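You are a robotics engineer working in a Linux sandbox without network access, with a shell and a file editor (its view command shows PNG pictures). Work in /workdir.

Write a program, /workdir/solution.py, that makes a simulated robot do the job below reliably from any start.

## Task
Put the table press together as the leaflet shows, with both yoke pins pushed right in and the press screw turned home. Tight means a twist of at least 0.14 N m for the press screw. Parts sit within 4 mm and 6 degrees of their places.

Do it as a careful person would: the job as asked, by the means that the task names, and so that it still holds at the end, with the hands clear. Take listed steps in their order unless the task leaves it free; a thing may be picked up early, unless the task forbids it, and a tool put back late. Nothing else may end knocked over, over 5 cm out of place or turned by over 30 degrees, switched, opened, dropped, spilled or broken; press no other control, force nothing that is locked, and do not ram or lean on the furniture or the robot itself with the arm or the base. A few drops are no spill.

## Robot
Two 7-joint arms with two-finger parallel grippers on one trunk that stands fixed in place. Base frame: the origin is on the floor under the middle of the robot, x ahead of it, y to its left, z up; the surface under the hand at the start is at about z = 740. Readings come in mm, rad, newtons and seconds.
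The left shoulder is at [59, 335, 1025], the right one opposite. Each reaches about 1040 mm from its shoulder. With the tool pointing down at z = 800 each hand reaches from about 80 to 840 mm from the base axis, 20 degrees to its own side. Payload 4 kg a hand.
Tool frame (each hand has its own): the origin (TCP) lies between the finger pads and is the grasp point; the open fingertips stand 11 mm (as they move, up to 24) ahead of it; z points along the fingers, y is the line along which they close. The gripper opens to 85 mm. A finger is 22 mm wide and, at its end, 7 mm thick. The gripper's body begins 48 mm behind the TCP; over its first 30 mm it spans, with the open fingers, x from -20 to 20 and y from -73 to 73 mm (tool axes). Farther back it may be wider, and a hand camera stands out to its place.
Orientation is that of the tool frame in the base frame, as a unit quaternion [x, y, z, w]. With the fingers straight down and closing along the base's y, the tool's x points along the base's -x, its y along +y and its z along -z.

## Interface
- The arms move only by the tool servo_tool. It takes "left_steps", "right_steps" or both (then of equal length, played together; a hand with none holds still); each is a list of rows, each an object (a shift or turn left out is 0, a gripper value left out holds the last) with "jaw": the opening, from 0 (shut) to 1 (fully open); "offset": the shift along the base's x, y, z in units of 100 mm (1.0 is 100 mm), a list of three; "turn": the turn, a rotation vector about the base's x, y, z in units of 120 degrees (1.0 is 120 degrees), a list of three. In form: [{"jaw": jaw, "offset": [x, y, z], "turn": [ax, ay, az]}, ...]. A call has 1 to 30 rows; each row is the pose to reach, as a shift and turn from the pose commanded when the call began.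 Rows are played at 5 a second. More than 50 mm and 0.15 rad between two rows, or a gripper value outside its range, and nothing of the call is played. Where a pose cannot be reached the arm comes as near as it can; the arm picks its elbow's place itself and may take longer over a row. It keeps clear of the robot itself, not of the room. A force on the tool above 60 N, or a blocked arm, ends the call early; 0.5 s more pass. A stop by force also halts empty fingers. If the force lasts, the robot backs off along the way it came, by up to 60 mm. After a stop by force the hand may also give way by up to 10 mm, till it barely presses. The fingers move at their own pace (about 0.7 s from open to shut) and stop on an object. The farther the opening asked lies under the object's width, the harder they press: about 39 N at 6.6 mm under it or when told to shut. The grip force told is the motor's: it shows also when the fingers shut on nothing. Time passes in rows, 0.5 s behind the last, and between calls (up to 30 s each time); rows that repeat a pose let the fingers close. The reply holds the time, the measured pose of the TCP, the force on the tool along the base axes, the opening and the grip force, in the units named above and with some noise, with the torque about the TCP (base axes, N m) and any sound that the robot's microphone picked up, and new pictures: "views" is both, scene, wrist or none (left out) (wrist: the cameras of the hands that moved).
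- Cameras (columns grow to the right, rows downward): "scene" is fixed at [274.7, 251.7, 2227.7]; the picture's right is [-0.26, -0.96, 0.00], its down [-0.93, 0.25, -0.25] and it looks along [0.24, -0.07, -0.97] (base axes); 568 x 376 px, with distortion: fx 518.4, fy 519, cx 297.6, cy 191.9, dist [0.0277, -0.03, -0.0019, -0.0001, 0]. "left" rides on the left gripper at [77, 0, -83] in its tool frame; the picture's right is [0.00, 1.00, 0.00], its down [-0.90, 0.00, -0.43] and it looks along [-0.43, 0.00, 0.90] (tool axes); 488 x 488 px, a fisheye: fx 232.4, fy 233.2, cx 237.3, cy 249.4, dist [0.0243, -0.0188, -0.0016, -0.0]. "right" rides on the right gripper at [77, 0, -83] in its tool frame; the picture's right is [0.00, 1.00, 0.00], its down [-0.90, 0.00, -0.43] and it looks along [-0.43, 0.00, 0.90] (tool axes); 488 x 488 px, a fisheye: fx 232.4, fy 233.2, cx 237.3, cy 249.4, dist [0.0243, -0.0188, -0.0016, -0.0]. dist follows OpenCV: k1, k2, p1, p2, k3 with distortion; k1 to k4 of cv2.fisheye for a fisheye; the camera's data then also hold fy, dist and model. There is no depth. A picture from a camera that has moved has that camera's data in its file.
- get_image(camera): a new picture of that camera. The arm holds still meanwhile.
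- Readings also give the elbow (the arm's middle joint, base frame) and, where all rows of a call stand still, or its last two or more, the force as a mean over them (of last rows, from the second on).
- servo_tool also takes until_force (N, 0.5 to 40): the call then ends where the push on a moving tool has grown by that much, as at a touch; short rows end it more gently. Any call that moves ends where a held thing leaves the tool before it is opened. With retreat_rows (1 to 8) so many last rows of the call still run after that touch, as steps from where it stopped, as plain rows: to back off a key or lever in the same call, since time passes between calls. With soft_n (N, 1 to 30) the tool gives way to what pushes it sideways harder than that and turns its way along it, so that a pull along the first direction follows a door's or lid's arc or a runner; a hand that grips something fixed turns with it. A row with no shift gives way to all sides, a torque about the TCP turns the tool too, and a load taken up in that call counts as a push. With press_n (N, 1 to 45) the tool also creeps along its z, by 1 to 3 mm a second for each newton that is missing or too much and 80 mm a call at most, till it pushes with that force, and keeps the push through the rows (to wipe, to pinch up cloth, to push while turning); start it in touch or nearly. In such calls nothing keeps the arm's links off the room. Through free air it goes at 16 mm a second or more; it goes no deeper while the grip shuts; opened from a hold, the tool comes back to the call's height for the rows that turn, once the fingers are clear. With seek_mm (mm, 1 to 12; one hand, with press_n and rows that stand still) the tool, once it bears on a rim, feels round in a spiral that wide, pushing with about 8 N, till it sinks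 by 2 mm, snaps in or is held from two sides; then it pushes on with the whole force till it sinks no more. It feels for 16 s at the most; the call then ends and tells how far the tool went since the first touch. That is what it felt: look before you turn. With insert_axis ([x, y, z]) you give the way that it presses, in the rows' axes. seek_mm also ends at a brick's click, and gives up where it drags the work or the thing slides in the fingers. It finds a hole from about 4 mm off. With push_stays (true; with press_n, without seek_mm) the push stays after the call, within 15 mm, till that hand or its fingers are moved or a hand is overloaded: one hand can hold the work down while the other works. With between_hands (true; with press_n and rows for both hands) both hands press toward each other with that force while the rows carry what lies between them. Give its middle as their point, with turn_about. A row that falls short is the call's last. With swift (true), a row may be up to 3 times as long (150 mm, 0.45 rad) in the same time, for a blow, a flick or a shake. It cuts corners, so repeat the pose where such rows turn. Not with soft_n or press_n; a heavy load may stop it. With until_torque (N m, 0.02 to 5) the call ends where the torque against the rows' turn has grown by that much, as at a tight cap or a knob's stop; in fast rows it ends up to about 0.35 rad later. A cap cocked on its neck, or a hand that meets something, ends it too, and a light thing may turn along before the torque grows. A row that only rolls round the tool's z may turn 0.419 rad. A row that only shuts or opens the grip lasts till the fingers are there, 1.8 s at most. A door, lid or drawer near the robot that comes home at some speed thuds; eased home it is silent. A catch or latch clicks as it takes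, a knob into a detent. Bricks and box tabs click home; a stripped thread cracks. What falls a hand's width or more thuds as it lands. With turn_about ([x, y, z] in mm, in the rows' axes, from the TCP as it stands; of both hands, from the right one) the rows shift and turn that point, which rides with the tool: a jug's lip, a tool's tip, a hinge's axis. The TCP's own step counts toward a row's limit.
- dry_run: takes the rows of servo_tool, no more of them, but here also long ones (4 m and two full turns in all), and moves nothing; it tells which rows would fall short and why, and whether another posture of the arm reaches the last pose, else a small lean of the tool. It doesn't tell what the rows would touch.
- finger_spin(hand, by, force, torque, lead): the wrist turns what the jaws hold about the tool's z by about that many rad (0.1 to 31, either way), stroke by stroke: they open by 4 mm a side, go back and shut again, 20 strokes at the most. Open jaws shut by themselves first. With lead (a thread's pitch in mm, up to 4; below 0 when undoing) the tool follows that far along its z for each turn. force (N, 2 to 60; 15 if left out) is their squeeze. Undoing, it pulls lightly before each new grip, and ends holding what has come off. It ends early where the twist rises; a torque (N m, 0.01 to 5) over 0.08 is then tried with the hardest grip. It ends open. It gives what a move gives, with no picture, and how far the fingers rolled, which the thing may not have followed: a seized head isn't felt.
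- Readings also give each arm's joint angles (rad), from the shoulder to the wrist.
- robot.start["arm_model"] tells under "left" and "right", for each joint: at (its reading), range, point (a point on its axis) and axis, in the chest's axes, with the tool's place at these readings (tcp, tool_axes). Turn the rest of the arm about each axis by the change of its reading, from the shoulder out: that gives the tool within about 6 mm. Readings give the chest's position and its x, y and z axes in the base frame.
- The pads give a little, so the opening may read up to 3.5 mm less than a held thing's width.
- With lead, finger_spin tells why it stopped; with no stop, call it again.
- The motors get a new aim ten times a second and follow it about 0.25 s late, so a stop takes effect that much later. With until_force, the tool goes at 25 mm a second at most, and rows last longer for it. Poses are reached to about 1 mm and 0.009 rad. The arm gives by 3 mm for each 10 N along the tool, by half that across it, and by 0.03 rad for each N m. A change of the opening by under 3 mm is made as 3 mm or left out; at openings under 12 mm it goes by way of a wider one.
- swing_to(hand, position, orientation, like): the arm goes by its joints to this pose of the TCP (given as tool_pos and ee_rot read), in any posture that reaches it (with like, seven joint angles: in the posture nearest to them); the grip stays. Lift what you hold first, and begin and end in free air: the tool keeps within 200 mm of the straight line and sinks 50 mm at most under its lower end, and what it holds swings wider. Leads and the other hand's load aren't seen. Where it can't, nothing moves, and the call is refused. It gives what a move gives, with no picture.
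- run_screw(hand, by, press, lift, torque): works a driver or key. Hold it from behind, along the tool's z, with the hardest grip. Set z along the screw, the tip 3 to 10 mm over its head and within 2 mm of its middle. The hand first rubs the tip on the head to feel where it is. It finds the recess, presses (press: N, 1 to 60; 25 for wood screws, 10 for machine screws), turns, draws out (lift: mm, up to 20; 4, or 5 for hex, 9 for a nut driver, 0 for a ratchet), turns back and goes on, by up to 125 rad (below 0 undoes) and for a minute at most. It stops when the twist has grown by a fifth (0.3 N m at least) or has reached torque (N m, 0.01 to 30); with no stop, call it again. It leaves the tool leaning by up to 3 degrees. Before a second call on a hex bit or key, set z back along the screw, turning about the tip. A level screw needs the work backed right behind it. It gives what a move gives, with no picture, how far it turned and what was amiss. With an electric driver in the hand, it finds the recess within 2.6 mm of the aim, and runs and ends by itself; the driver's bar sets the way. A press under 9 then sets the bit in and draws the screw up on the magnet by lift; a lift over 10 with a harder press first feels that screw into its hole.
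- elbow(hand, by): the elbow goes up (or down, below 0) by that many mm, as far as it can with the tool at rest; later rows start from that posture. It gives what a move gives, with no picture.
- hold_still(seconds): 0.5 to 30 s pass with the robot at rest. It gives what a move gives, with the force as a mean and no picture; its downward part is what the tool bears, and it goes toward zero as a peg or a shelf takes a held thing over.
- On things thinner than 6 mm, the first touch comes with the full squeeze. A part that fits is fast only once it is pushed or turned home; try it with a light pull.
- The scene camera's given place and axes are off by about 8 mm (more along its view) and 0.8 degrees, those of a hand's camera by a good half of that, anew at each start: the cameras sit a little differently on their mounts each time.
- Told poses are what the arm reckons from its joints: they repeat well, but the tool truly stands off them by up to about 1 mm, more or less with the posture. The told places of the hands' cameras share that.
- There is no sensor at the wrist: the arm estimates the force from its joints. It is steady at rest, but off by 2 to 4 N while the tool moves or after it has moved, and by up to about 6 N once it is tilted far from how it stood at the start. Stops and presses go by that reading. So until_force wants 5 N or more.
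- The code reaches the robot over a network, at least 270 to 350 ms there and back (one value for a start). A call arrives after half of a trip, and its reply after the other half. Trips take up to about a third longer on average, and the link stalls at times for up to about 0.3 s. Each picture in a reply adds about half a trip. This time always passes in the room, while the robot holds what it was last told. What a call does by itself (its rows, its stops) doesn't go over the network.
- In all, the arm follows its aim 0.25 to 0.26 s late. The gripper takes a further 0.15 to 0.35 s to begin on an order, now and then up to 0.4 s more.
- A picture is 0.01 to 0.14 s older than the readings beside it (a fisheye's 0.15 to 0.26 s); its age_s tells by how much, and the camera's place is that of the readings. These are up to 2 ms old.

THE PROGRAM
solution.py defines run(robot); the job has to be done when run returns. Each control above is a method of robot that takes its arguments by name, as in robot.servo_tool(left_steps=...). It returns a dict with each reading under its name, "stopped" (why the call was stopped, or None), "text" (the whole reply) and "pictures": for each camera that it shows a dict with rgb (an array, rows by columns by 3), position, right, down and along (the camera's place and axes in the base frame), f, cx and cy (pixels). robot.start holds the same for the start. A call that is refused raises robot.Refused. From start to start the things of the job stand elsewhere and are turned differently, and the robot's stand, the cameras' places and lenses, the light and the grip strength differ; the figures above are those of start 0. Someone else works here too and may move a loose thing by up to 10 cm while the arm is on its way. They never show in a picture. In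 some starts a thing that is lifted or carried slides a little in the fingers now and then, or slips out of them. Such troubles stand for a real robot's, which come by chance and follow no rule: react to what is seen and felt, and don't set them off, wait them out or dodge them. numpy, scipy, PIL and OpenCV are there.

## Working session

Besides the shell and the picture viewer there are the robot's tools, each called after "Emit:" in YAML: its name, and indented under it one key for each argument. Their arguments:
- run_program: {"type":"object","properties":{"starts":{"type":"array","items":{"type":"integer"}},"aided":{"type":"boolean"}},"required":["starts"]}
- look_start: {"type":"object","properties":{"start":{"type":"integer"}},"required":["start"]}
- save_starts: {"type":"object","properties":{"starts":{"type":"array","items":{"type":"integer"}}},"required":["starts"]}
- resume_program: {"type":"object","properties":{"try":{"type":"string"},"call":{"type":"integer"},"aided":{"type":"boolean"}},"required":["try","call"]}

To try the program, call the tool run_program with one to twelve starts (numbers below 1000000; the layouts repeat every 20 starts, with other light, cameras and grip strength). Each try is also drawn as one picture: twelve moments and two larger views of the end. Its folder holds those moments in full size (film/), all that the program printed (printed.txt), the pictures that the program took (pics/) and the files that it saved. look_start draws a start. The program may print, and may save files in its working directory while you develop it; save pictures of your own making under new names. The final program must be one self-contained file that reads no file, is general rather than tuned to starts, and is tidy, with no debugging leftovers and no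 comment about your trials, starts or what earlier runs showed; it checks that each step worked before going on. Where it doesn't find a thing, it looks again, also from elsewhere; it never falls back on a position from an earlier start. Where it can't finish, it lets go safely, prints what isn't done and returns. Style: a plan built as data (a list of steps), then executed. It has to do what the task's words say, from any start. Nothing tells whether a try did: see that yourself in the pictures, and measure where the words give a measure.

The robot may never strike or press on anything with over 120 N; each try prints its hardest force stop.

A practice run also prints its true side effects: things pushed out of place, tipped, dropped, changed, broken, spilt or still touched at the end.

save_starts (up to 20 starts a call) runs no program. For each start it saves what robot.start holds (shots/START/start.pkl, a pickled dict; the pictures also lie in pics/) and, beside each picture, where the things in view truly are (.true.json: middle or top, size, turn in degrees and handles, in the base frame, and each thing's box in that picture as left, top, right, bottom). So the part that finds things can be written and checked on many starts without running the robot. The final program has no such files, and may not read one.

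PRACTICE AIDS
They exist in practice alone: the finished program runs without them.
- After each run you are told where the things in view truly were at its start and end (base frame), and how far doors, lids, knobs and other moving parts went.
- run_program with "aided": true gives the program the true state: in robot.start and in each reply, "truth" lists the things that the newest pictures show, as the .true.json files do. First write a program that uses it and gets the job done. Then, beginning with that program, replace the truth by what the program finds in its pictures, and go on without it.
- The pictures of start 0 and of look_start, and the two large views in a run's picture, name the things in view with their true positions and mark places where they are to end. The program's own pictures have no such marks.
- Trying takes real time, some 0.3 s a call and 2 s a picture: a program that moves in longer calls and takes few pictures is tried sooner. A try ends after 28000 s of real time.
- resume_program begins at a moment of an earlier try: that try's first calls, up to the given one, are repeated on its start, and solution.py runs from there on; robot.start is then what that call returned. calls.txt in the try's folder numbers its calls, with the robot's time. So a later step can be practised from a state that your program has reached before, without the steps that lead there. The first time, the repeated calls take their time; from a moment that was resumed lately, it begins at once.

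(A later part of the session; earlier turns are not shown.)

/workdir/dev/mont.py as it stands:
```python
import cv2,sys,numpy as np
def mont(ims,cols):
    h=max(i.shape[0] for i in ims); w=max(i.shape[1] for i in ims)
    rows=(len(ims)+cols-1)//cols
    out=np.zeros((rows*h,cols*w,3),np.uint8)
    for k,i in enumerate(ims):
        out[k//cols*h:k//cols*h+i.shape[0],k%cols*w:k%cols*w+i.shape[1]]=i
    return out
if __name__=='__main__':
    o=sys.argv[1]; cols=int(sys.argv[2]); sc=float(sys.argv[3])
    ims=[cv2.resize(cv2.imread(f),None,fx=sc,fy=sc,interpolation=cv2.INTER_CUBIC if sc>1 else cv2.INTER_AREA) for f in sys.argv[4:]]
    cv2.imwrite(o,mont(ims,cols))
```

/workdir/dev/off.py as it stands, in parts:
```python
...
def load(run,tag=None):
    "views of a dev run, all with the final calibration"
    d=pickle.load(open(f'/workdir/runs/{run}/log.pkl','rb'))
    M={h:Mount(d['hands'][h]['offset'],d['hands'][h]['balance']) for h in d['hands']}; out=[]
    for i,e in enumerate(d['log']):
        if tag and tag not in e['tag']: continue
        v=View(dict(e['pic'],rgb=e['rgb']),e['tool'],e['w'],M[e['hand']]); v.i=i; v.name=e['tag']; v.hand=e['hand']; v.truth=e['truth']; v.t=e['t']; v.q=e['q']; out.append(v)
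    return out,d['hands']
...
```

View /workdir/runs/040_start219/film.png

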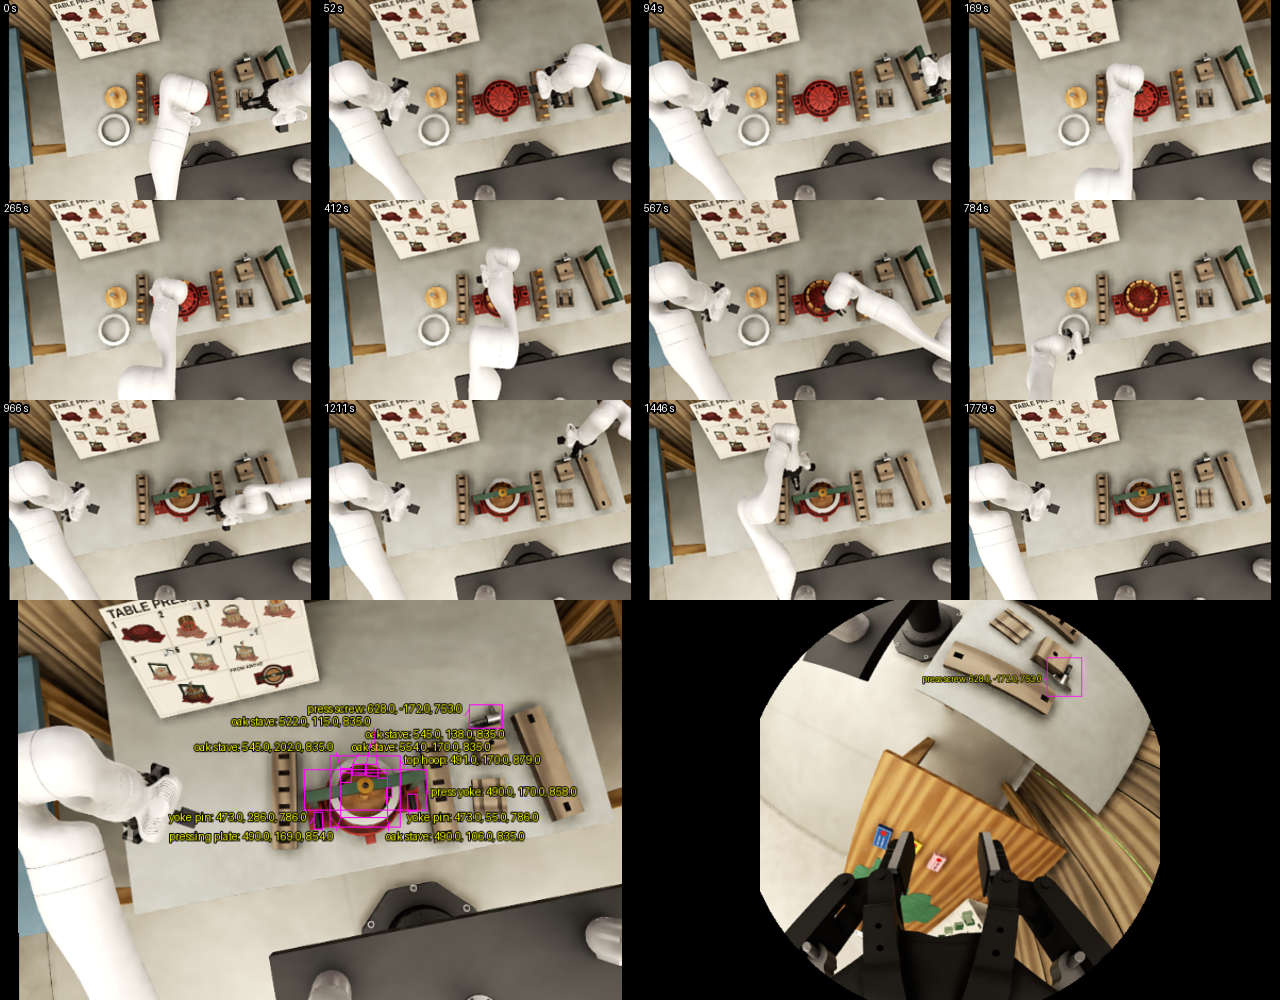

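```bash
cd /workdir && ls runs/040_start219/pics | grep png | tail -100 | head -32 | tr '\n' ' '; echo; cat runs/040_start219/pics/540_right.json; echo; python3 - <<'E'
import glob,json,numpy as np
for r in ('219','217'):
    print(r)
    for f in sorted(glob.glob(f'/workdir/runs/040_start{r}/pics/*.json'),key=lambda f:int(f.split('/')[-1].split('_')[0])):
        n=int(f.split('/')[-1].split('_')[0])
        if 440<n<600:
            d=json.load(open(f)); print(f.split('/')[-1],np.round(d['position']),np.round(d['along'],2))
E
sed -n 52,215p src/70_bench.py
```

```text
268_right.png 275_right.png 305_right.png 311_right.png 331_right.png 337_right.png 351_right.png 358_right.png 371_right.png 378_right.png 393_left.png 399_left.png 417_left.png 423_left.png 438_right.png 444_right.png 468_right.png 474_right.png 489_left.png 496_left.png 510_right.png 512_right.png 514_right.png 516_right.png 520_right.png 526_right.png 528_right.png 530_right.png 532_right.png 538_right.png 540_right.png 542_right.png 
{"position": [637.1, -154.2, 1009.1], "right": [0.9105, -0.4136, -0.0004], "down": [-0.3733, -0.8225, 0.4291], "along": [-0.1778, -0.3905, -0.9033], "f": 232.4, "cx": 237.3, "cy": 249.4, "fy": 233.2, "dist": [0.0243, -0.0188, -0.0016, -0.0], "model": "fisheye", "age_s": 0.172}
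219
444_right.json [ 490.  238. 1093.] [ 0.   -0.35 -0.94]
468_right.json [ 349. -107.  910.] [ 0.43 -0.05 -0.9 ]
474_right.json [327.  20. 881.] [ 0.43  0.31 -0.85]
489_left.json [ 340. -151.  911.] [ 0.43 -0.06 -0.9 ]
496_left.json [327. 322. 883.] [ 0.43 -0.31 -0.85]
510_right.json [ 557. -129. 1009.] [ 0.37 -0.21 -0.9 ]
512_right.json [ 657.  -92. 1009.] [-0.14 -0.41 -0.9 ]
514_right.json [ 712. -184. 1008.] [-0.42  0.07 -0.9 ]
516_right.json [ 631. -255. 1009.] [-0.01  0.43 -0.9 ]
520_right.json [ 632. -102.  906.] [-0.01 -0.43 -0.9 ]
526_right.json [ 557. -128. 1008.] [ 0.38 -0.21 -0.9 ]
528_right.json [ 659.  -90. 1008.] [-0.15 -0.4  -0.9 ]
530_right.json [ 714. -182. 1009.] [-0.43  0.07 -0.9 ]
532_right.json [ 630. -252. 1009.] [-0.    0.43 -0.9 ]
538_right.json [ 535. -181. 1009.] [ 0.35 -0.25 -0.9 ]
540_right.json [ 637. -154. 1009.] [-0.18 -0.39 -0.9 ]
542_right.json [ 684. -251. 1009.] [-0.42  0.11 -0.9 ]
544_right.json [ 595. -313. 1009.] [ 0.04  0.43 -0.9 ]
546_right.json [ 662. -280.  885.] [-0.19  0.57 -0.8 ]
553_right.json [ 557. -130. 1010.] [ 0.37 -0.21 -0.91]
555_right.json [ 657.  -92. 1009.] [-0.15 -0.41 -0.9 ]
557_right.json [ 712. -183. 1009.] [-0.43  0.07 -0.9 ]
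559_right.json [ 630. -253. 1009.] [-0.    0.43 -0.9 ]
563_right.json [ 570. -141.  970.] [ 0.37 -0.22 -0.9 ]
565_right.json [ 653. -113.  971.] [-0.15 -0.4  -0.9 ]
567_right.json [ 696. -186.  971.] [-0.42  0.07 -0.9 ]
569_right.json [ 628. -244.  970.] [ 0.    0.43 -0.9 ]
573_left.json [ 450.  265. 1116.] [-0.    0.43 -0.9 ]
575_left.json [ 684.  204. 1114.] [ 0.06  0.43 -0.9 ]
577_left.json [ 662.  453. 1104.] [ 0.11  0.48 -0.87]
579_left.json [ 450.  474. 1116.] [-0.    0.43 -0.9 ]
583_left.json [602. 362. 900.] [-0.32 -0.4  -0.86]
592_left.json [ 483.  232. 1069.] [ 0.33  0.27 -0.9 ]
594_left.json [ 588.  212. 1069.] [-0.21  0.37 -0.9 ]
596_left.json [ 626.  313. 1010.] [-0.4  -0.15 -0.9 ]
598_left.json [ 534.  367. 1069.] [ 0.07 -0.43 -0.9 ]
217
442_left.json [ 320. -249.  910.] [ 0.43 -0.08 -0.9 ]
448_left.json [277. -80. 881.] [ 0.43  0.31 -0.85]
463_right.json [ 431. -227. 1010.] [ 0.34 -0.26 -0.9 ]
465_right.json [ 535. -206. 1009.] [-0.21 -0.38 -0.9 ]
467_right.json [ 576. -306. 1008.] [-0.41  0.14 -0.9 ]
469_right.json [ 484. -361. 1009.] [ 0.06  0.42 -0.9 ]
472_right.json [ 452. -338.  904.] [ 0.27  0.38 -0.89]
479_right.json [ 432. -225. 1010.] [ 0.33 -0.27 -0.9 ]
481_right.json [ 536. -205. 1009.] [-0.2  -0.38 -0.9 ]
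483_right.json [ 575. -305. 1009.] [-0.41  0.14 -0.9 ]
485_right.json [ 484. -360. 1010.] [ 0.06  0.43 -0.9 ]
487_right.json [ 529. -191.  954.] [-0.14 -0.41 -0.9 ]
496_right.json [ 438. -214. 1040.] [ 0.35 -0.26 -0.9 ]
498_right.json [ 542. -190. 1041.] [-0.2  -0.38 -0.9 ]
500_right.json [ 584. -288. 1041.] [-0.41  0.12 -0.9 ]
502_right.json [ 496. -347. 1041.] [ 0.05  0.43 -0.9 ]
504_right.json [ 468. -215.  924.] [ 0.02  0.1  -1.  ]
513_right.json [ 399. -163. 1010.] [ 0.38 -0.2  -0.9 ]
515_right.json [ 498. -122. 1010.] [-0.13 -0.41 -0.9 ]
518_right.json [ 555. -213. 1009.] [-0.43  0.06 -0.9 ]
520_right.json [ 475. -285. 1010.] [-0.02  0.43 -0.9 ]
522_right.json [ 468. -319.  952.] [ 0.21  0.37 -0.9 ]
531_right.json [ 438. -203. 1038.] [ 0.35 -0.25 -0.9 ]
533_right.json [ 542. -178. 1038.] [-0.19 -0.39 -0.9 ]
535_right.json [ 586. -274. 1038.] [-0.42  0.11 -0.9 ]
537_right.json [ 500. -335. 1038.] [ 0.03  0.43 -0.9 ]
540_right.json [ 547. -142.  922.] [-0.24 -0.67 -0.7 ]
548_right.json [ 439. -209. 1037.] [ 0.35 -0.26 -0.9 ]
550_right.json [ 543. -183. 1037.] [-0.19 -0.39 -0.9 ]
552_right.json [ 587. -282. 1037.] [-0.42  0.12 -0.9 ]
554_right.json [ 498. -341. 1038.] [ 0.04  0.43 -0.9 ]
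557_right.json [ 444. -237.  961.] [ 0.34 -0.27 -0.9 ]
559_right.json [ 528. -218.  961.] [-0.21 -0.38 -0.9 ]
561_right.json [ 561. -300.  961.] [-0.41  0.14 -0.9 ]
564_right.json [ 487. -344.  961.] [ 0.06  0.43 -0.9 ]
567_right.json [ 465. -182.  897.] [ 0.2  -0.49 -0.85]
579_right.json [555.  -0. 960.] [ 0.42 -0.12 -0.9 ]
581_right.json [629.  49. 961.] [-0.05 -0.43 -0.9 ]
583_right.json [688. -13. 961.] [-0.43 -0.03 -0.9 ]
585_right.json [638. -84. 960.] [-0.11  0.42 -0.9 ]
587_right.json [652.  12. 911.] [-0.19 -0.18 -0.96]
593_right.json [495. -23. 959.] [-0.49  0.83  0.27]
    def use(self, hand):
        """Makes room for this hand."""
        self.park(self.right if hand is self.left else self.left)
        self.busy = hand
        return hand

    def nearer(self, point):
        return min(self.hands, key=lambda hand: length((point - hand.chain.shoulder)[:2]))

    def views(self, hand, stations):
        """Pictures from those of these poses that the hand can take."""
        pictures = []
        for station in stations:
            while clearance(apply(station, hand.points()), self.hurdles()) < TRAVEL_MARGIN:
                station = hand.eased(shift(z=15) @ station)
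            if hand.posture(station) is not None:
                self.travel(self.use(hand), station)
                pictures.append(hand.look())
        return pictures

    def of_kind(self, kind):
        return [part for part in self.loose if part.kind is kind]

    def missing(self, kind):
        return COUNTS[kind] - sum(part.kind is kind for part in self.loose + self.fitted)

    def forget(self, part):
        self.loose.remove(part)
        self.fixtures += part.fixture

    def is_phantom(self, kind, place):
        return any(part.kind is kind and kind.distance(part.pose, place) < 5 for part in self.phantoms)

    def has_room_for(self, part):
        """Whether a part can be where it seems to be, given all else that is known."""
        others = [other for other in self.loose + self.fitted if {part.kind, other.kind} != {SCREW, BLOCK}]
        solids = self.press + [solid for other in others for solid in other.solids]
        if not part.fixture:
            solids += self.fixtures + [solid for other in others for solid in other.fixture]
        return clearance((part.points + part.middle) / 2, solids) > 0

    def on_table(self, area):
        table = np.array(TABLE_AROUND_BASE) + self.base[:2, 3:]
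        return np.clip(area, table[:, :1], table[:, 1:])

    def take_stock(self, views, area, kinds):
        """Notes anew which parts stand in an area of the table as they were laid out."""
        area = self.on_table(area)
        self.loose = [part for part in self.loose if part.kind not in kinds or
                      not ((area[:, 0] < part.middle[:2]) & (part.middle[:2] < area[:, 1])).all()]
        for kind in kinds:
            if views and self.missing(kind) > 0:
                for part in kind.find(views, area):
                    if self.missing(kind) > 0 and self.has_room_for(part) and not self.is_phantom(kind, part.pose):
                        self.loose.append(part)
                        trace("  found", kind.name, part.pose[:3, 3].round(), part.pose[:3, 2])  # DEV

    def stray_fits(self, kind, views, area, guesses=()):
        lookalikes = [solid for part in self.loose + self.fitted if part.kind.cue is kind.cue for solid in part.solids]
        lookalikes += [solid.moved(self.base) for solid in OFF_TABLE]
        fits = find_strays(kind, views, self.on_table(area), self.solids(), lookalikes, guesses) if views else []
        return [fit for fit in fits if not self.is_phantom(kind, fit.pose)]

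    def examine(self, suspect):
        """Notes a part that lies anyhow, if pictures from close by bear it out."""
        size = np.linalg.norm(suspect.points - suspect.middle, axis=1).max()
        TAG[0] = "examine " + suspect.kind.name  # DEV
        views = self.views_of(suspect.middle, 170 + size)
        for fit in self.stray_fits(suspect.kind, views, around(suspect.middle, size + 50), [suspect.pose])[:1]:
            if fit.crisp > 0.38 and fit.count > 55:
                self.loose.append(Part(suspect.kind, fit.pose))
                trace("  stray found", suspect.kind.name, self.loose[-1].middle.round(), fit.pose[:3, 2])  # DEV
                return True
        return False

    def seek_strays(self, kind, views, area):
        """Examines what may be a missing part in these pictures."""
        examined = []
        for fit in self.stray_fits(kind, views, area) if self.missing(kind) > 0 else []:
            suspect = Part(kind, fit.pose)
            if self.missing(kind) > 0 and fit.crisp > 0.2 and len(examined) < 3 and \
                    all(length(suspect.middle - other.middle) > 45 for other in examined):
                examined.append(suspect)
                self.examine(suspect)

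    def views_of(self, point, distance):
        """Pictures of one place from four sides."""
        hand = self.nearer(point)
        ahead = heading(hand.outward(point))
        return self.views(hand, [hand.viewpoint(point, ahead + hand.side * yaw, distance, off_axis=18)
                                 for yaw in (45, 125, 205, 285)])

    def tour(self, hand, stations):
        """Pictures of this hand's side of the table, and the area that they cover."""
        x, y = self.base[:2, 3]
        views = self.views(hand, [hand.viewpoint(np.array([x + dx, y + hand.side * dy, TABLE]), hand.side * yaw, 400,
                                                 off_axis=20) for dx, dy, yaw in stations])
        return views, (WORK_AREA[0], sorted((y - hand.side * 70, y + hand.side * 900)))

    def look_around(self, point, kinds):
        """Takes stock near one place. The last of these kinds is the one that is wanted."""
        views, area = self.views_of(point, 270), around(point, 170)
        self.take_stock(views, area, kinds)
        self.seek_strays(kinds[-1], views, area)

    def search(self, kind):
        """Follows up the leads to a missing part. If none of its kind is known then, looks over the whole table."""
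        while self.leads and self.missing(kind) > 0:
            point = np.array([*self.on_table(around(self.leads[0], 0))[:, 0], TABLE])
            TAG[0] = "lead " + kind.name  # DEV
            self.seek_strays(kind, self.views_of(point, 300), around(point, 200))
            self.leads.pop(0)
        self.leads = []
        for stations, hand in itertools.product(TOURS, self.hands):
            if not self.of_kind(kind):
                TAG[0] = "tour " + kind.name  # DEV
                views, area = self.tour(hand, stations)
                self.take_stock(views, area, [kind])
                self.seek_strays(kind, views, area)
        if not self.of_kind(kind):
            self.leads, self.phantoms = [part.middle for part in self.phantoms if part.kind is kind], []
            raise Failed(f"no {kind.name} is to be seen")


def around(point, reach):
    return point[:2, None] + [-reach, reach]


def find_base(bench):
    """Finds the press base, and by it the true places of both hand cameras."""
    for hand in bench.hands:
        hand.swing(hand.rest)
    near = None
    for hand in bench.hands:
        bench.use(hand)
        for x, y in ((480, 150), (650, 150), (480, -100), (480, 400)):
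            if near is None:
                views = bench.views(hand, [hand.viewpoint(np.array([x, y, FLOOR_TOP]), 0, 340, off_axis=20)])
                near = spot_base(views) if views else None
        if near is None:
            raise Failed("the press base is nowhere to be seen")
        bench.base = pose(near)
        # Pictures from well aside tell the camera's roll from the base's turn.
        views, base = bench.tour(hand, TOURS[0][:2])[0], None
        for k, (yaw, distance, tilt) in enumerate(CLOSE_LOOKS):
            station = hand.viewpoint(near, hand.side * yaw, distance, tilt * turn(Z, hand.side * yaw)[:2, 0])
            hand.travel(station, [TABLE_TOP] if k else [UNSEEN])
            views.append(hand.look())
            base = calibrate(views, near) if k >= 3 else None
            if base is not None:
                break
        if base is None:
            raise Failed(f"the {hand.name} camera does not make out the slots of the base")
        balance_white(views, base)
        hand.base = bench.base = base
        near = base[:3, 3]
    bench.press = [solid.moved(bench.base) for solid in BASE_SOLIDS + LEAFLET]


def survey(bench):
    for hand in (bench.right, bench.left):
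        bench.take_stock(*bench.tour(hand, TOURS[0]), list(COUNTS))
        bench.yoke_seen = bool(bench.of_kind(YOKE))
    bench.search(YOKE)
```

```bash
cd /workdir && python3 - <<'E'
import cv2,sys,json,numpy as np
sys.path.insert(0,'dev')
from mont import mont
def proj(d,p):
    v=np.array(p,float)-d['position']; c=np.array([v@d['right'],v@d['down'],v@d['along']])
    th=np.arctan2(np.hypot(*c[:2]),c[2]); r=th*(1+d['dist'][0]*th**2+d['dist'][1]*th**4)
    u=c[:2]/np.hypot(*c[:2])*r
    return int(d['cx']+d['f']*u[0]),int(d['cy']+d['f']*u[1])
def crop(r,n,p,R=60,s=2.6):
    f=f'runs/040_start{r}/pics/{n}'; im=cv2.imread(f+'.png'); d=json.load(open(f+'.json'))
    x,y=proj(d,p); im=cv2.copyMakeBorder(im,R,R,R,R,0)
    c=cv2.resize(im[y:y+2*R,x:x+2*R],None,fx=s,fy=s,interpolation=cv2.INTER_CUBIC)
    cv2.putText(c,n,(4,16),0,0.55,(0,255,255),2); return c
cv2.imwrite('v/s219.png',mont([crop(219,f'{n}_right',(628,-172,753)) for n in (510,512,514,516,520,526,528,530,532,563,565,567)],4))
cv2.imwrite('v/s217.png',mont([crop(217,f'{n}_right',(505,-278,760)) for n in (463,465,467,469,472,479,481,483,485,487,557,567)],4))
E
```

```text
(no output)
```

View /workdir/v/s219.png

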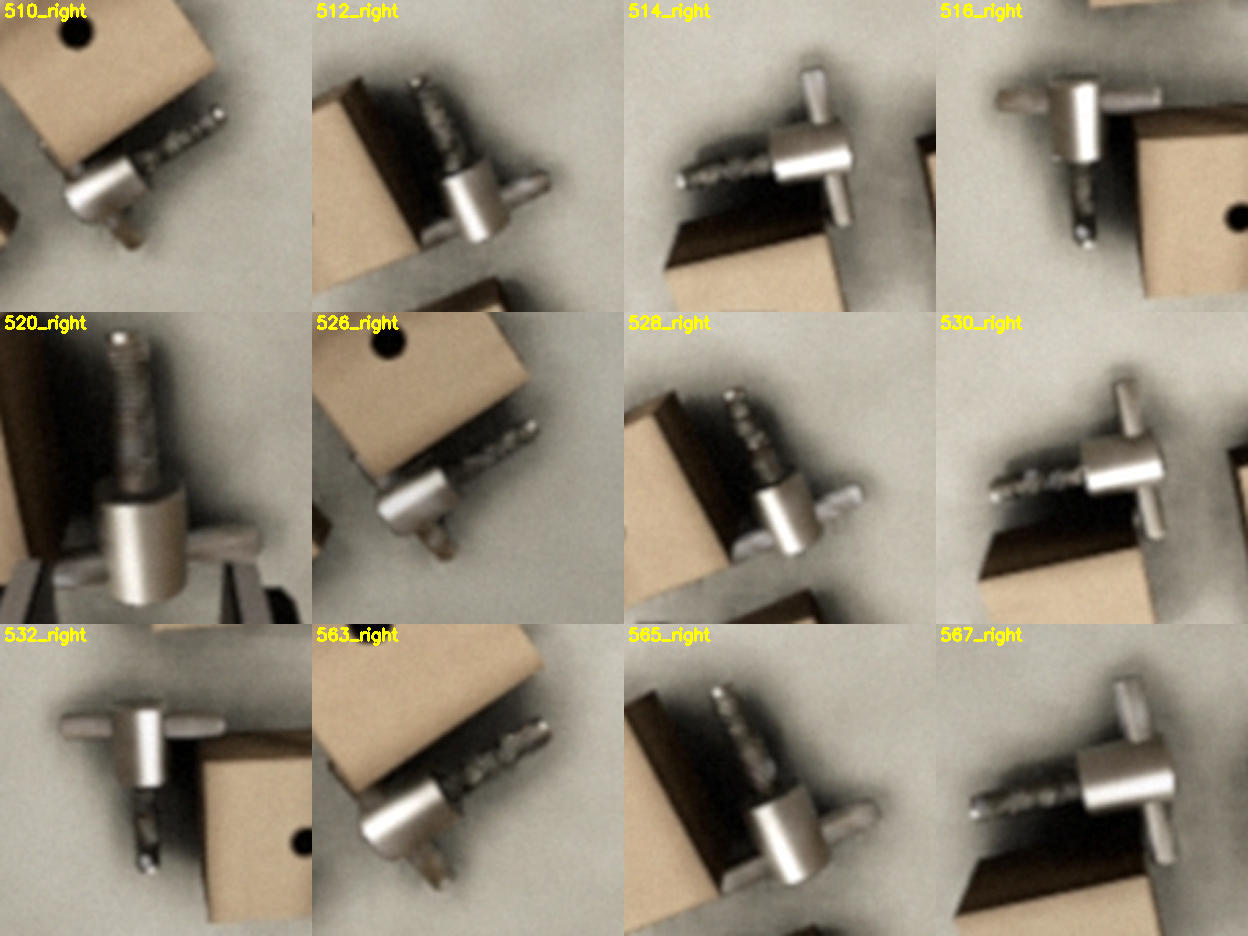

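View /workdir/v/s217.png

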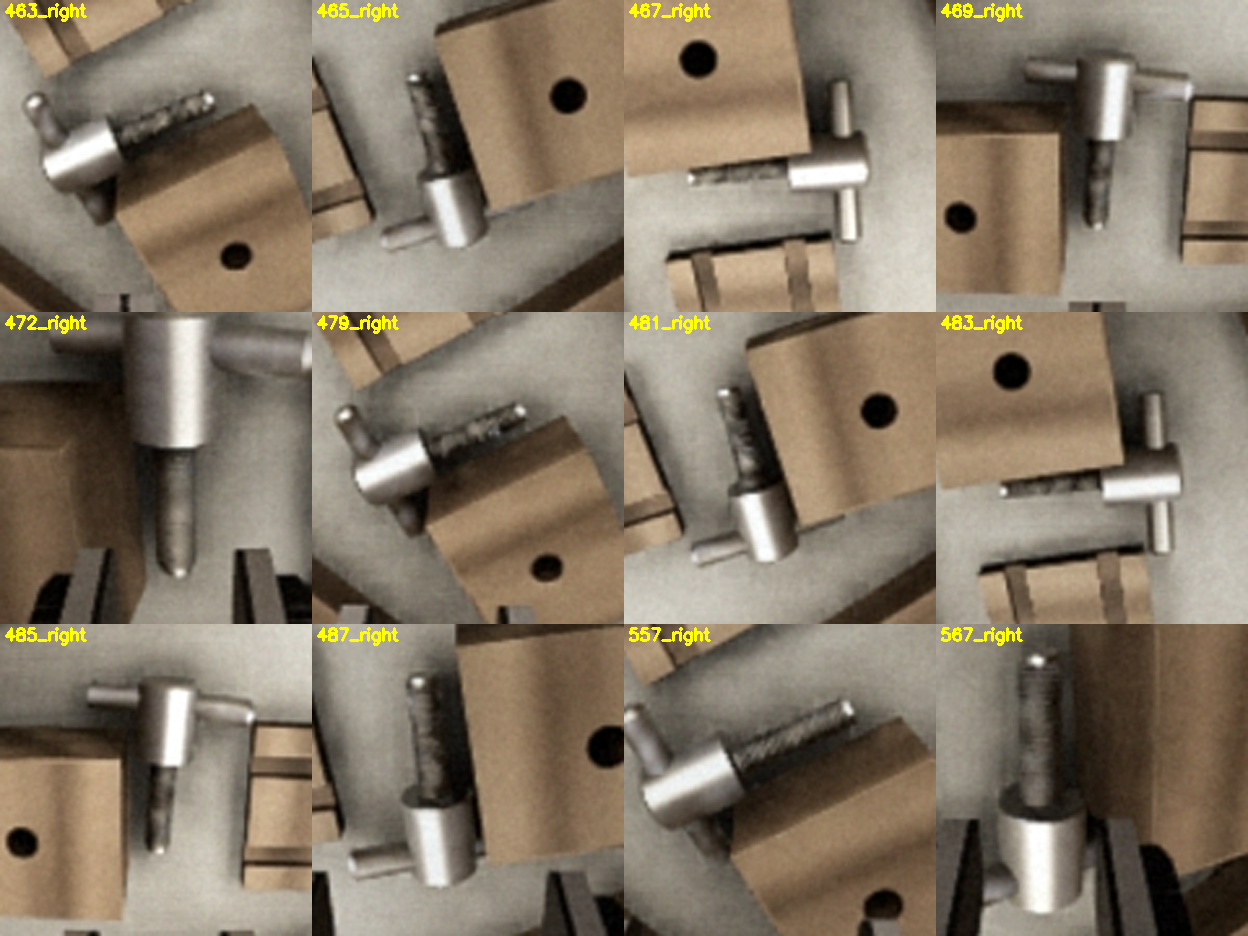

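```bash
cd /workdir && cat src/75_jobs.py; for f in runs/0[23]*_start{117,119,137,139,157,159,77,79}/trace.txt; do [ -f $f ] && echo == $f && awk '/STEP look closely/{f=1} f' $f | grep -E "block|JOB|DETOUR|DRAG|TROUBLE|  at|  pre|found" | cut -c1-200; done
```

```text
# ---------------------------------------------------------------- choosing a grip

SPARE_TABLE = ((-90.0, 230.0), (-480.0, 480.0))     # about the base
SHUT = Hold(HERE, 0.0, 0.0, play=0.0)


@dataclass(eq=False)
class Seat:
    """Where a part is to go, in the frame of the press base."""
    home: np.ndarray
    turns: list                 # the turns of the part that suit as well
    way: np.ndarray             # the direction in which it goes in
    depth: float = 0.0          # from the mouth to home
    hover: float = 35.0         # how far before the mouth it is brought
    pitch: float = 1.5          # between the places that are tried at the mouth
    stretch: float = 1.0        # how much farther these reach along the finger pads than across them
    rounds: tuple = ((7, 0.0), (19, 0.7), (19, 0.9))    # how many are tried, after a look at the load with how much doubt
    push: float = 10.0          # N
    buttons: tuple = ()         # where a fingertip meets the part once it is right in

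    def out(self, base, distance):
        """The shift that draws a part so far out of home."""
        return shift(*(base[:3, :3] @ self.way * -distance))


@dataclass
class Job:
    part: Part
    seat: Seat
    hand: Hand
    hold: Hold
    take: np.ndarray            # the part's turn for picking it up, among its like ones
    put: np.ndarray             # and for putting it in
    cost: float

    @property
    def grip(self):
        return self.part.pose @ self.take @ self.hold.tool

    @property
    def home(self):
        return self.hand.base @ self.seat.home @ self.put

    @property
    def hover(self):
        return self.seat.out(self.hand.base, self.seat.depth + self.seat.hover) @ self.home

    def lined_up(self):
        """Whether the load has come in line with its seat."""
        away = apply(self.hand.pose @ self.hand.load.held, self.part.kind.middle) - apply(self.home, self.part.kind.middle)
        return length(np.cross(away, self.hand.base[:3, :3] @ self.seat.way)) < 20

    def workable(self, bench, joints):
        """Whether the arm can carry the part to its seat from these joint angles over the part."""
        points = np.vstack([hand_points(round(self.hold.width)), apply(inverse(self.hold.tool), self.part.kind.points)])
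        return self.hand.route(shift(z=50) @ self.grip, joints, self.hover @ self.hold.tool,
                               bench.solids(self.part) + [TABLE_TOP], points, TRAVEL_STEP) is not None


def backed_off(tool, share=1.0):
    """The pose from which open fingers come to a grip, and to which they leave it."""
    return tool @ shift(z=-50 * share)


def crest(solid, share):
    """The top of a solid over a point of its axis."""
    point = apply(solid.pose, share * solid.half[2] * Z)
    return point + 500 * (1 - solid.entry(point + 500 * Z, point[None])[0]) * Z


def effort(hand, hold, tools, solids, neighbours):
    """How awkward it is for an open hand to pass through these poses; infinite if it cannot.

    It keeps clear of the solids all the way. In the first pose, open or shut, it may come close to the neighbours.
    """
    if any(hand.chain.strain(tool) > 0 for tool in tools):
        return np.inf
    points, room = hand_points(round(hold.opening)), 10.0
    for tool in tools:
        room = clearance(apply(tool, points), solids, room)
        if room < 2.5:
            return np.inf
    if clearance(apply(tools[0], points), neighbours, 2.0) < 0.7 or \
            clearance(apply(tools[0], hand_points(round(hold.width))), neighbours, 2.0) < 0.5:
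        return np.inf
    lean = angle_between(tools[0][:3, 2], -Z)
    return hand.awkwardness(tools[0]) + 0.3 * lean + 0.004 * lean ** 2 + 60 / (room - 1.5)


class Planner:
    """Works out which hand can take a part where, and by what hold, while the table stays as it is."""

    def __init__(self, bench):
        self.bench = bench
        self.around, self.take, self.put = map(functools.cache, (self.surroundings, self.best_take, self.best_put))

    def surroundings(self, part):
        """What stands as high as a part or higher, and all that is around it."""
        solids = self.bench.solids(without=part)
        return [solid for solid in solids if solid.bounds[1, 2] >= part.middle[2]], solids + part.fixture + [TABLE_TOP]

    def staleness(self, hand, tool):
        """What has been tried before, and has not worked, is less likely to."""
        return 40 * sum(other is hand and np.less(gap(tool, tried), 15).all() for other, tried in self.bench.tried)

    def best_take(self, part, hand, hold):
        options, (tall, neighbours) = [(np.inf, 0)], self.around(part)
        for k, like in enumerate(part.kind.alike):
            tool = part.pose @ like @ hold.tool
            if angle_between(tool[:3, 2], -Z) < 56:
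                tools = [tool, backed_off(tool, 0.4), backed_off(tool)]
                options.append((effort(hand, hold, tools, part.solids + tall, neighbours) + self.staleness(hand, tool), k))
        return min(options)

    def best_put(self, seat, hand, hold):
        options, solids = [(np.inf, 0)], self.bench.solids()
        for k, like in enumerate(seat.turns):
            tool = hand.base @ seat.home @ like @ hold.tool
            if angle_between(tool[:3, 2], -Z) < (95 if seat.depth else 72):
                tools = [tool, backed_off(tool), *(seat.out(hand.base, d) @ tool for d in (seat.depth, seat.depth + seat.hover))]
                options.append((effort(hand, hold, tools, solids, [TABLE_TOP]) + self.staleness(hand, tool), k))
        return min(options)

    def choose(self, parts, seats, usable_holds):
        """Shares out the seats among the parts, each with a hand and a hold, and tells which to do first."""
        ways = [way for way in itertools.product(self.bench.hands, usable_holds)
                if any(self.take(part, *way)[0] < np.inf for part in parts)]
        if not ways or not seats:
            return None
        takes = np.array([[self.take(part, *way) for way in ways] for part in parts])
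        puts = np.array([[self.put(seat, *way) for way in ways] for seat in seats])
        takes[..., 0] += [[hold.cost + 0.02 * length((part.middle - hand.chain.shoulder)[:2]) for hand, hold in ways]
                          for part in parts]

        def urgency(choice):
            hand, hold = ways[choice[2]]
            return hold.cost >= 100, hand is self.bench.busy, parts[choice[0]].middle[0]

        while True:
            costs = takes[:, None, :, 0] + puts[None, :, :, 0]
            pairs = zip(*linear_sum_assignment(costs.min(-1).clip(None, 1e5)))
            choices = [(i, j, costs[i, j].argmin()) for i, j in pairs if costs[i, j].min() < np.inf]
            if not choices:
                return None
            i, j, k = max(choices, key=urgency)
            take, put = parts[i].kind.alike[int(takes[i, k, 1])], seats[j].turns[int(puts[j, k, 1])]
            job = Job(parts[i], seats[j], *ways[k], take, put, costs[i, j, k])
            joints = job.hand.posture(job.grip)
            if joints is None:
                takes[i, k, 0] = np.inf
            elif job.hand.posture(job.home @ job.hold.tool) is None or not job.workable(self.bench, joints):
                puts[j, k, 0] = np.inf
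            else:
                return job

    def resting_places(self, part, rests):
        """For each free spot of the table, the roomy and near ones first, the ways in which a part may lie there."""
        kind, base = part.kind, self.bench.base
        lyings = [rest @ shift(*-kind.middle) for rest in rests]
        lyings = [shift(z=TABLE - apply(lying, kind.points)[:, 2].min()) @ lying for lying in lyings]
        grid = level_grid(*(np.array(SPARE_TABLE) + base[:2, 3:]), TABLE + 5, 10.0)
        room = np.min([solid.distance(grid.reshape(-1, 3)) for solid in self.bench.solids(part)], 0).reshape(grid.shape[:2])
        room -= max(np.linalg.norm(apply(lying, kind.points)[:, :2], axis=1).max() for lying in lyings)
        way = np.linalg.norm(grid - base[:3, 3], axis=-1) + np.linalg.norm(grid - part.middle, axis=-1)
        for score, spot, _ in peaks([(0, np.where(room > 12, room.clip(None, 60) - 0.07 * way, -np.inf))], grid, 14, 100):
            if score > -np.inf:
                yield [Seat(inverse(base) @ shift(*spot[:2]) @ spin @ lying, kind.alike, -Z)
                       for spin in spins(45) for lying in lyings]

    def detours(self, part, seats, stops):
        """Jobs that set a part down so that it can go on to one of these seats, with so many stops on the table."""
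        kind = part.kind
        for places in self.resting_places(part, kind.rests[:1] if stops == 1 else kind.rests[1:3]):
            while job := self.choose([part], places, kind.holds + kind.rough_holds):
                places.remove(job.seat)
                lying = Part(kind, job.home)
                onward = self.choose([lying], seats, kind.holds) if stops == 1 else next(self.detours(lying, seats, 1), None)
                if onward:
                    yield replace(job, cost=job.cost + onward.cost)

    def job_for(self, parts, seats):
        """A job that brings one of these parts to a seat, or a step nearer; None if there is none."""
        job = self.choose(parts, seats, parts[0].kind.holds)
        for (stops, choice), part in itertools.product(((1, 8), (2, 2)), parts):
            if job is None and len(part.kind.rests) >= stops:
                job = min(itertools.islice(self.detours(part, seats, stops), choice), key=lambda way: way.cost, default=None)
        return job

    def next_job(self, kind, seats):
        """Parts that lie about come before those that still stand in their fixtures. None if no part can be taken."""
        for in_fixture in (False, True):
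            parts = [part for part in self.bench.of_kind(kind) if bool(part.fixture) == in_fixture]
            if job := parts and self.job_for(parts, seats):
                trace("JOB" if job.seat in seats else "DETOUR", kind.name, job.hand.name, "cost", round(job.cost), round(job.hold.cost), "w", job.hold.width, "take", where(job.grip), "put", where(job.home @ job.hold.tool))  # DEV
                return job
        return None

    def ways_out(self, part):
        """Level shifts that draw a part away from what stands by it, the best first."""
        brink = box(self.bench.base @ shift(x=-1150), 1000, 2000, BELOW_FLOOR, 0)
        solids = [solid for solid in self.bench.solids(part) if solid.distance(part.points).min() < 80] + [brink]

        def room(way):
            return np.min([solid.distance(part.points + way) for solid in solids], axis=0)

        least, ways = min(0.0, room(0).min()) - 1.5, []
        for spin in spins(10):
            for way in np.outer(range(5, 65, 5), spin[:3, 0]):
                if room(way).min() < least:
                    break
                finger_room = np.min([room(way + height * Z) for height in (0, 20, 40, 60)], axis=0).clip(None, 35).mean()
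                # Round parts follow the finger best along their length.
                ways.append((finger_room + 4 * abs(spin[:3, 0] @ part.pose[:3, 2]), way))
        return [way for _, way in sorted(ways, key=lambda pair: -pair[0]) if length(way) > 18]

    def drag_for(self, part):
        """A hand, its pose with the shut fingertips on a part, and the shift that frees the part; None if there is none."""
        beside = self.around(part)
        spots = [crest(solid, share) for solid in part.solids for share in (0, -0.5, 0.5)]
        spots = [spot for spot in spots if spot[2] > max(other[2] for other in spots) - 3]
        leans = [(0, 0), *(angle * spin[:2, 0] for spin in spins(60) for angle in (15, 30))]
        touches = []
        for hand, spot, yaw, lean, aside in itertools.product(self.bench.hands, spots, range(0, 360, 15), leans, (0, -4, 4)):
            tool = tool_pose(spot, yaw, lean) @ shift(0, aside, -fingertip(0))
            cost = effort(hand, SHUT, [tool, backed_off(tool)], *beside) + 2 * abs(aside) + self.staleness(hand, tool)
            if cost < np.inf:
                touches.append((cost, hand, tool))
        touches.sort(key=lambda touch: touch[0])
        for way, (_, hand, tool) in itertools.product(self.ways_out(part), touches[:80]):
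            end = shift(*way) @ tool
            if effort(hand, SHUT, [end, backed_off(end), shift(*way / 2) @ tool], *beside) < np.inf and \
                    hand.posture(tool) is not None:
                return hand, tool, way
        return None
== runs/027_start117/trace.txt
  found press screw [ 505. -240.  753.] [-0.23 -0.97 -0.  ]
DETOUR press screw right cost 243 74 w 11.6 take [ 491. -267.  773.] yaw 77 lean [18. -4.] put [608. -17. 773.] yaw 135 lean [14. 14.]
  pre #60 0.56 96 [0.9 0.  0.5] [ 0.  -1.1  0. ]
  at [ 0.26 -0.19  0.75] [-0.1  0.4 -0.7]
  stray found press screw [621. -18. 753.] [ 0.71 -0.71  0.  ]
JOB press screw right cost 118 32 w 26.0 take [627. -24. 768.] yaw 135 lean [-7.  7.] put [425.  71. 974.] yaw 180 lean [80. -0.]
  pre #65 0.52 84 [ 0.2 -0.   0.1] [-0.  -0.4 -0. ]
  at [0.36 0.05 0.8 ] [-0.6  0.2  0.2]
  press 0.5 [ 0.5 -0.5  9.3]
  press -0.2 [ 0.1  0.5 11. ]
== runs/027_start119/trace.txt
  found press screw [ 629. -131.  753.] [-0. -1. -0.]
DETOUR press screw right cost 252 88 w 11.0 take [ 659. -201.  767.] yaw 180 lean [-8.  0.] put [ 747. -210.  771.] yaw 180 lean [-0. -0.]
  pre #59 0.49 62 [-3.3 -0.5  1.9] [-0.3  2.4 -0. ]
  at [0.27 0.29 1.05] [-1.   0.5  1.5]
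  stray found press screw [ 722. -182.  753.] [ 0. -1. -0.]
JOB press screw right cost 118 32 w 26.0 take [ 722. -190.  768.] yaw 90 lean [-0. 10.] put [475. 166. 974.] yaw -165 lean [77. 21.]
  pre #64 0.48 78 [ 0.5 -0.   0.1] [-0.  -0.9  0. ]
  at [-0.34  0.82  0.07] [-0.2 -0.5  0.9]
  press 1.2 [-1.3  3.6  9.8]
  press -0.7 [ 3.1  1.  11.2]
== runs/032_start137/trace.txt
  stray found press screw [ 504. -181.  754.] [-0.51 -0.86 -0.03]
DRAG press screw right [ 493. -200.  791.] yaw 105 lean [-0.  0.] [-10.42 -59.09   0.  ]
  stray found press screw [ 493. -226.  754.] [-0.34 -0.94 -0.03]
DRAG press screw right [ 485. -247.  791.] yaw 105 lean [-0.  0.] [ -0. -50.   0.]
  stray found press screw [ 487. -264.  756.] [-0.15 -0.99 -0.02]
JOB press screw right cost 173 84 w 26.0 take [ 484. -274.  776.] yaw 82 lean [ 5. 11.] put [419.  67. 975.] yaw -175 lean [80.  7.]
  pre #231 0.58 97 [0.5 0.1 2.6] [ 0.3 -0.9 -0. ]
  at [0.13 0.2  0.17] [ 0.4 -1.3 -0.9]
TROUBLE put the press screw into the nut the press screw slipped out of the right hand
  stray found press screw [ 488. -253.  753.] [-0.66  0.75  0.  ]
JOB press screw right cost 165 52 w 26.0 take [ 487. -241.  772.] yaw -49 lean [-15. -13.] put [456.  56. 974.] yaw -40 lean [-69.  58.]
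  pre #240 0.54 74 [-0.6 -0.   1. ] [-0.   0.7  0. ]
  at [ -0.24  -0.37 -14.89] [ 0.  -2.4  1.5]
TROUBLE put the press screw into the nut the fingers missed the press screw: they stood 43.5 mm apart
  found press screw [567. -69. 753.] [-0.99 -0.12 -0.  ]
JOB press screw left cost 121 29 w 26.0 take [521. -74. 768.] yaw -173 lean [ 1. -5.] put [426.  66. 971.] yaw 15 lean [87. 23.]
  pre #269 0.22 32 [-1.9  0.2 -2.2] [ 0.2  2.2 -0. ]
  found press screw [567. -69. 753.] [-0.99 -0.12 -0.  ]
TROUBLE put the press screw into the nut the press screw is not where it was
JOB press screw left cost 150 55 w 26.0 take [521. -78. 770.] yaw 7 lean [-1. 11.] put [424.  62. 971.] yaw -155 lean [82. 38.]
  pre #274 0.20 31 [-0.2  0.   0.5] [ 0.6  3.9 -0. ]
  found press screw [565. -70. 753.] [-1.   -0.09 -0.  ]
TROUBLE put the press screw into the nut the press screw is not where it was
JOB press screw right cost 141 49 w 26.0 take [519. -76. 768.] yaw -175 lean [-1.  9.] put [425.  67. 971.] yaw 10 lean [89. 16.]
  pre #279 0.31 47 [ 1.1 -0.2  2.7] [-0.5 -2.7  0. ]
  at [  0.05  -0.48 -21.97] [ 1.2 -2.2  1.6]
TROUBLE put the press screw into the nut the fingers missed the press screw: they stood 44.0 mm apart
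  found press screw [567. -70. 753.] [-1.   -0.02  0.  ]
JOB press screw right cost 184 52 w 26.0 take [518. -72. 768.] yaw -179 lean [10.  4.] put [446.  56. 974.] yaw 115 lean [-34.  72.]
  pre #308 0.39 58 [-2.5  0.7  2.4] [0.4 1.2 0. ]
  at [ -0.47  -1.35 -21.47] [ 0.5 -0.7  1.3]
  stray found press screw [ 488. -252.  754.] [-0.67  0.74  0.01]
TROUBLE put the press screw into the nut the fingers missed the press screw: they stood 44.0 mm apart
JOB press screw right cost 201 52 w 26.0 take [ 483. -244.  775.] yaw -48 lean [-4. -4.] put [452.  52. 974.] yaw -55 lean [-52.  74.]
  pre #317 0.57 71 [0.3 0.1 0.7] [ 0.1 -0.2  0. ]
  at [ 0.01  0.01 -0.26] [-0.6 -1.8  0.3]
  press 1.2 [-1.1 -4.   9.5]
  press 0.0 [1.  1.2 9.5]
== runs/032_start139/trace.txt
  found press screw [ 629. -132.  753.] [ 0.01 -1.   -0.  ]
JOB press screw right cost 142 32 w 26.0 take [ 633. -181.  773.] yaw -90 lean [-8.  0.] put [470. 164. 974.] yaw 15 lean [87. 23.]
  pre #189 0.46 71 [-0.4 -0.1  0.6] [ 0.  -0.1  0. ]
  at [  0.04   0.31 -34.09] [ 0.8  0.7 -0.7]
  stray found press screw [ 629. -173.  753.] [ 0.04 -1.    0.  ]
TROUBLE put the press screw into the nut the fingers missed the press screw: they stood 44.8 mm apart
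JOB press screw right cost 211 52 w 26.0 take [ 629. -182.  774.] yaw -88 lean [ 0. -0.] put [501. 151. 974.] yaw 120 lean [-45.  78.]
  pre #198 0.42 61 [ 0.8 -0.   0.3] [-0.  -0.7 -0. ]
  at [  0.35   0.73 -38.66] [ 1.6 -0.3  0.7]
  stray found press screw [ 629. -172.  755.] [ 0.04 -1.    0.09]
TROUBLE put the press screw into the nut the fingers missed the press screw: they stood 36.5 mm apart
JOB press screw right cost 142 47 w 26.0 take [ 636. -184.  774.] yaw 88 lean [-20.  15.] put [471. 164. 978.] yaw -165 lean [68. 18.]
  pre #207 0.49 77 [-0.9 -0.1  2.3] [ 0.2 -0.6  0.1]
  at [-0.65  0.28  0.35] [ 0.8 -1.4  0.9]
  press 1.0 [ 2.8  2.  11.1]
  press 0.1 [-0.7  1.  10.6]
== runs/023_start77/trace.txt
     block 0.61 [ 558. -272.] 0.23 [ 356. -149.] 0.38 [ 431. -248.] 0.41 [ 626. -382.] 0.27 [ 427. -413.] 0.28 [ 515. -146.]
  found block [ 558. -272.  740.] [0. 0. 1.]
  found press screw [ 504. -242.  753.] [-0.21 -0.98 -0.01]
DETOUR press screw right cost 243 74 w 11.6 take [ 491. -270.  773.] yaw -102 lean [19. -4.] put [640.   2. 773.] yaw -135 lean [ 14. -14.]
  pre #96 0.24 28 [3.5 0.1 2.6] [ 0.1 -4.9  0. ]
  found press screw [ 504. -241.  753.] [-0.2  -0.98 -0.01]
TROUBLE put the press screw into the nut the press screw is not where it was
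DETOUR press screw right cost 242 74 w 11.6 take [ 493. -269.  773.] yaw 78 lean [14. -2.] put [627.  -9. 773.] yaw 135 lean [14. 14.]
  pre #101 0.38 66 [0.1 0.  1.4] [-0.   0.3 -0. ]
  at [  0.23  -0.21 -29.2 ] [0.4 0.4 1.3]
  found press screw [ 504. -241.  753.] [-0.21 -0.98 -0.01]
TROUBLE put the press screw into the nut the fingers missed the press screw: they stood 25.0 mm apart
DETOUR press screw left cost 247 74 w 11.6 take [ 492. -270.  773.] yaw 78 lean [16. -3.] put [633. 107. 773.] yaw 89 lean [20. -0.]
  pre #106 0.50 86 [1.1 0.1 0.3] [ 0.1 -1.2  0. ]
  at [-0.42 -0.07  0.65] [ 0.5  0.3 -1.6]
TROUBLE put the press screw into the nut the press screw slipped out of the left hand
  stray found press screw [ 547. -194.  780.] [ 0.   -0.01 -1.  ]
TROUBLE put the press screw into the nut no hand can bring the press screw to its place
TROUBLE put the press screw into the nut no hand can bring the press screw to its place
TROUBLE put the press screw into the nut no hand can bring the press screw to its place
TROUBLE put the press screw into the nut no hand can bring the press screw to its place
== runs/023_start79/trace.txt
     block 0.35 [491. -36.] 0.69 [ 568. -163.] 0.26 [ 493. -295.] 0.33 [ 596. -277.] 0.38 [570. -37.] 0.42 [ 489. -144.]
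  found block [ 568. -163.  740.] [0. 0. 1.]
  found press screw [ 628. -131.  753.] [ 0.02 -1.   -0.  ]
DETOUR press screw right cost 235 74 w 11.6 take [ 631. -161.  774.] yaw 91 lean [-7.  0.] put [717. -97. 774.] yaw -45 lean [-0.  0.]
  pre #297 0.65 106 [-1.9 -0.2  2. ] [-0.3  2.1 -0. ]
  at [0.59 0.46 0.74] [-2.  -1.5  5.1]
TROUBLE put the press screw into the nut the press screw slipped out of the right hand
  stray found press screw [ 711. -150.  754.] [-0.04  1.   -0.03]
JOB press screw right cost 127 38 w 26.0 take [ 707. -140.  771.] yaw -89 lean [ 12. -11.] put [473. 166. 974.] yaw -165 lean [77. 21.]
  pre #306 0.56 90 [-0.2  0.   1.3] [-0.1  0.4 -0. ]
  at [ 0.17 -0.15 -0.02] [-3.  -1.3  4.9]
  press 1.4 [-6.4  3.6 12.4]
  press -0.6 [ 1.7 -1.8  7.7]
```

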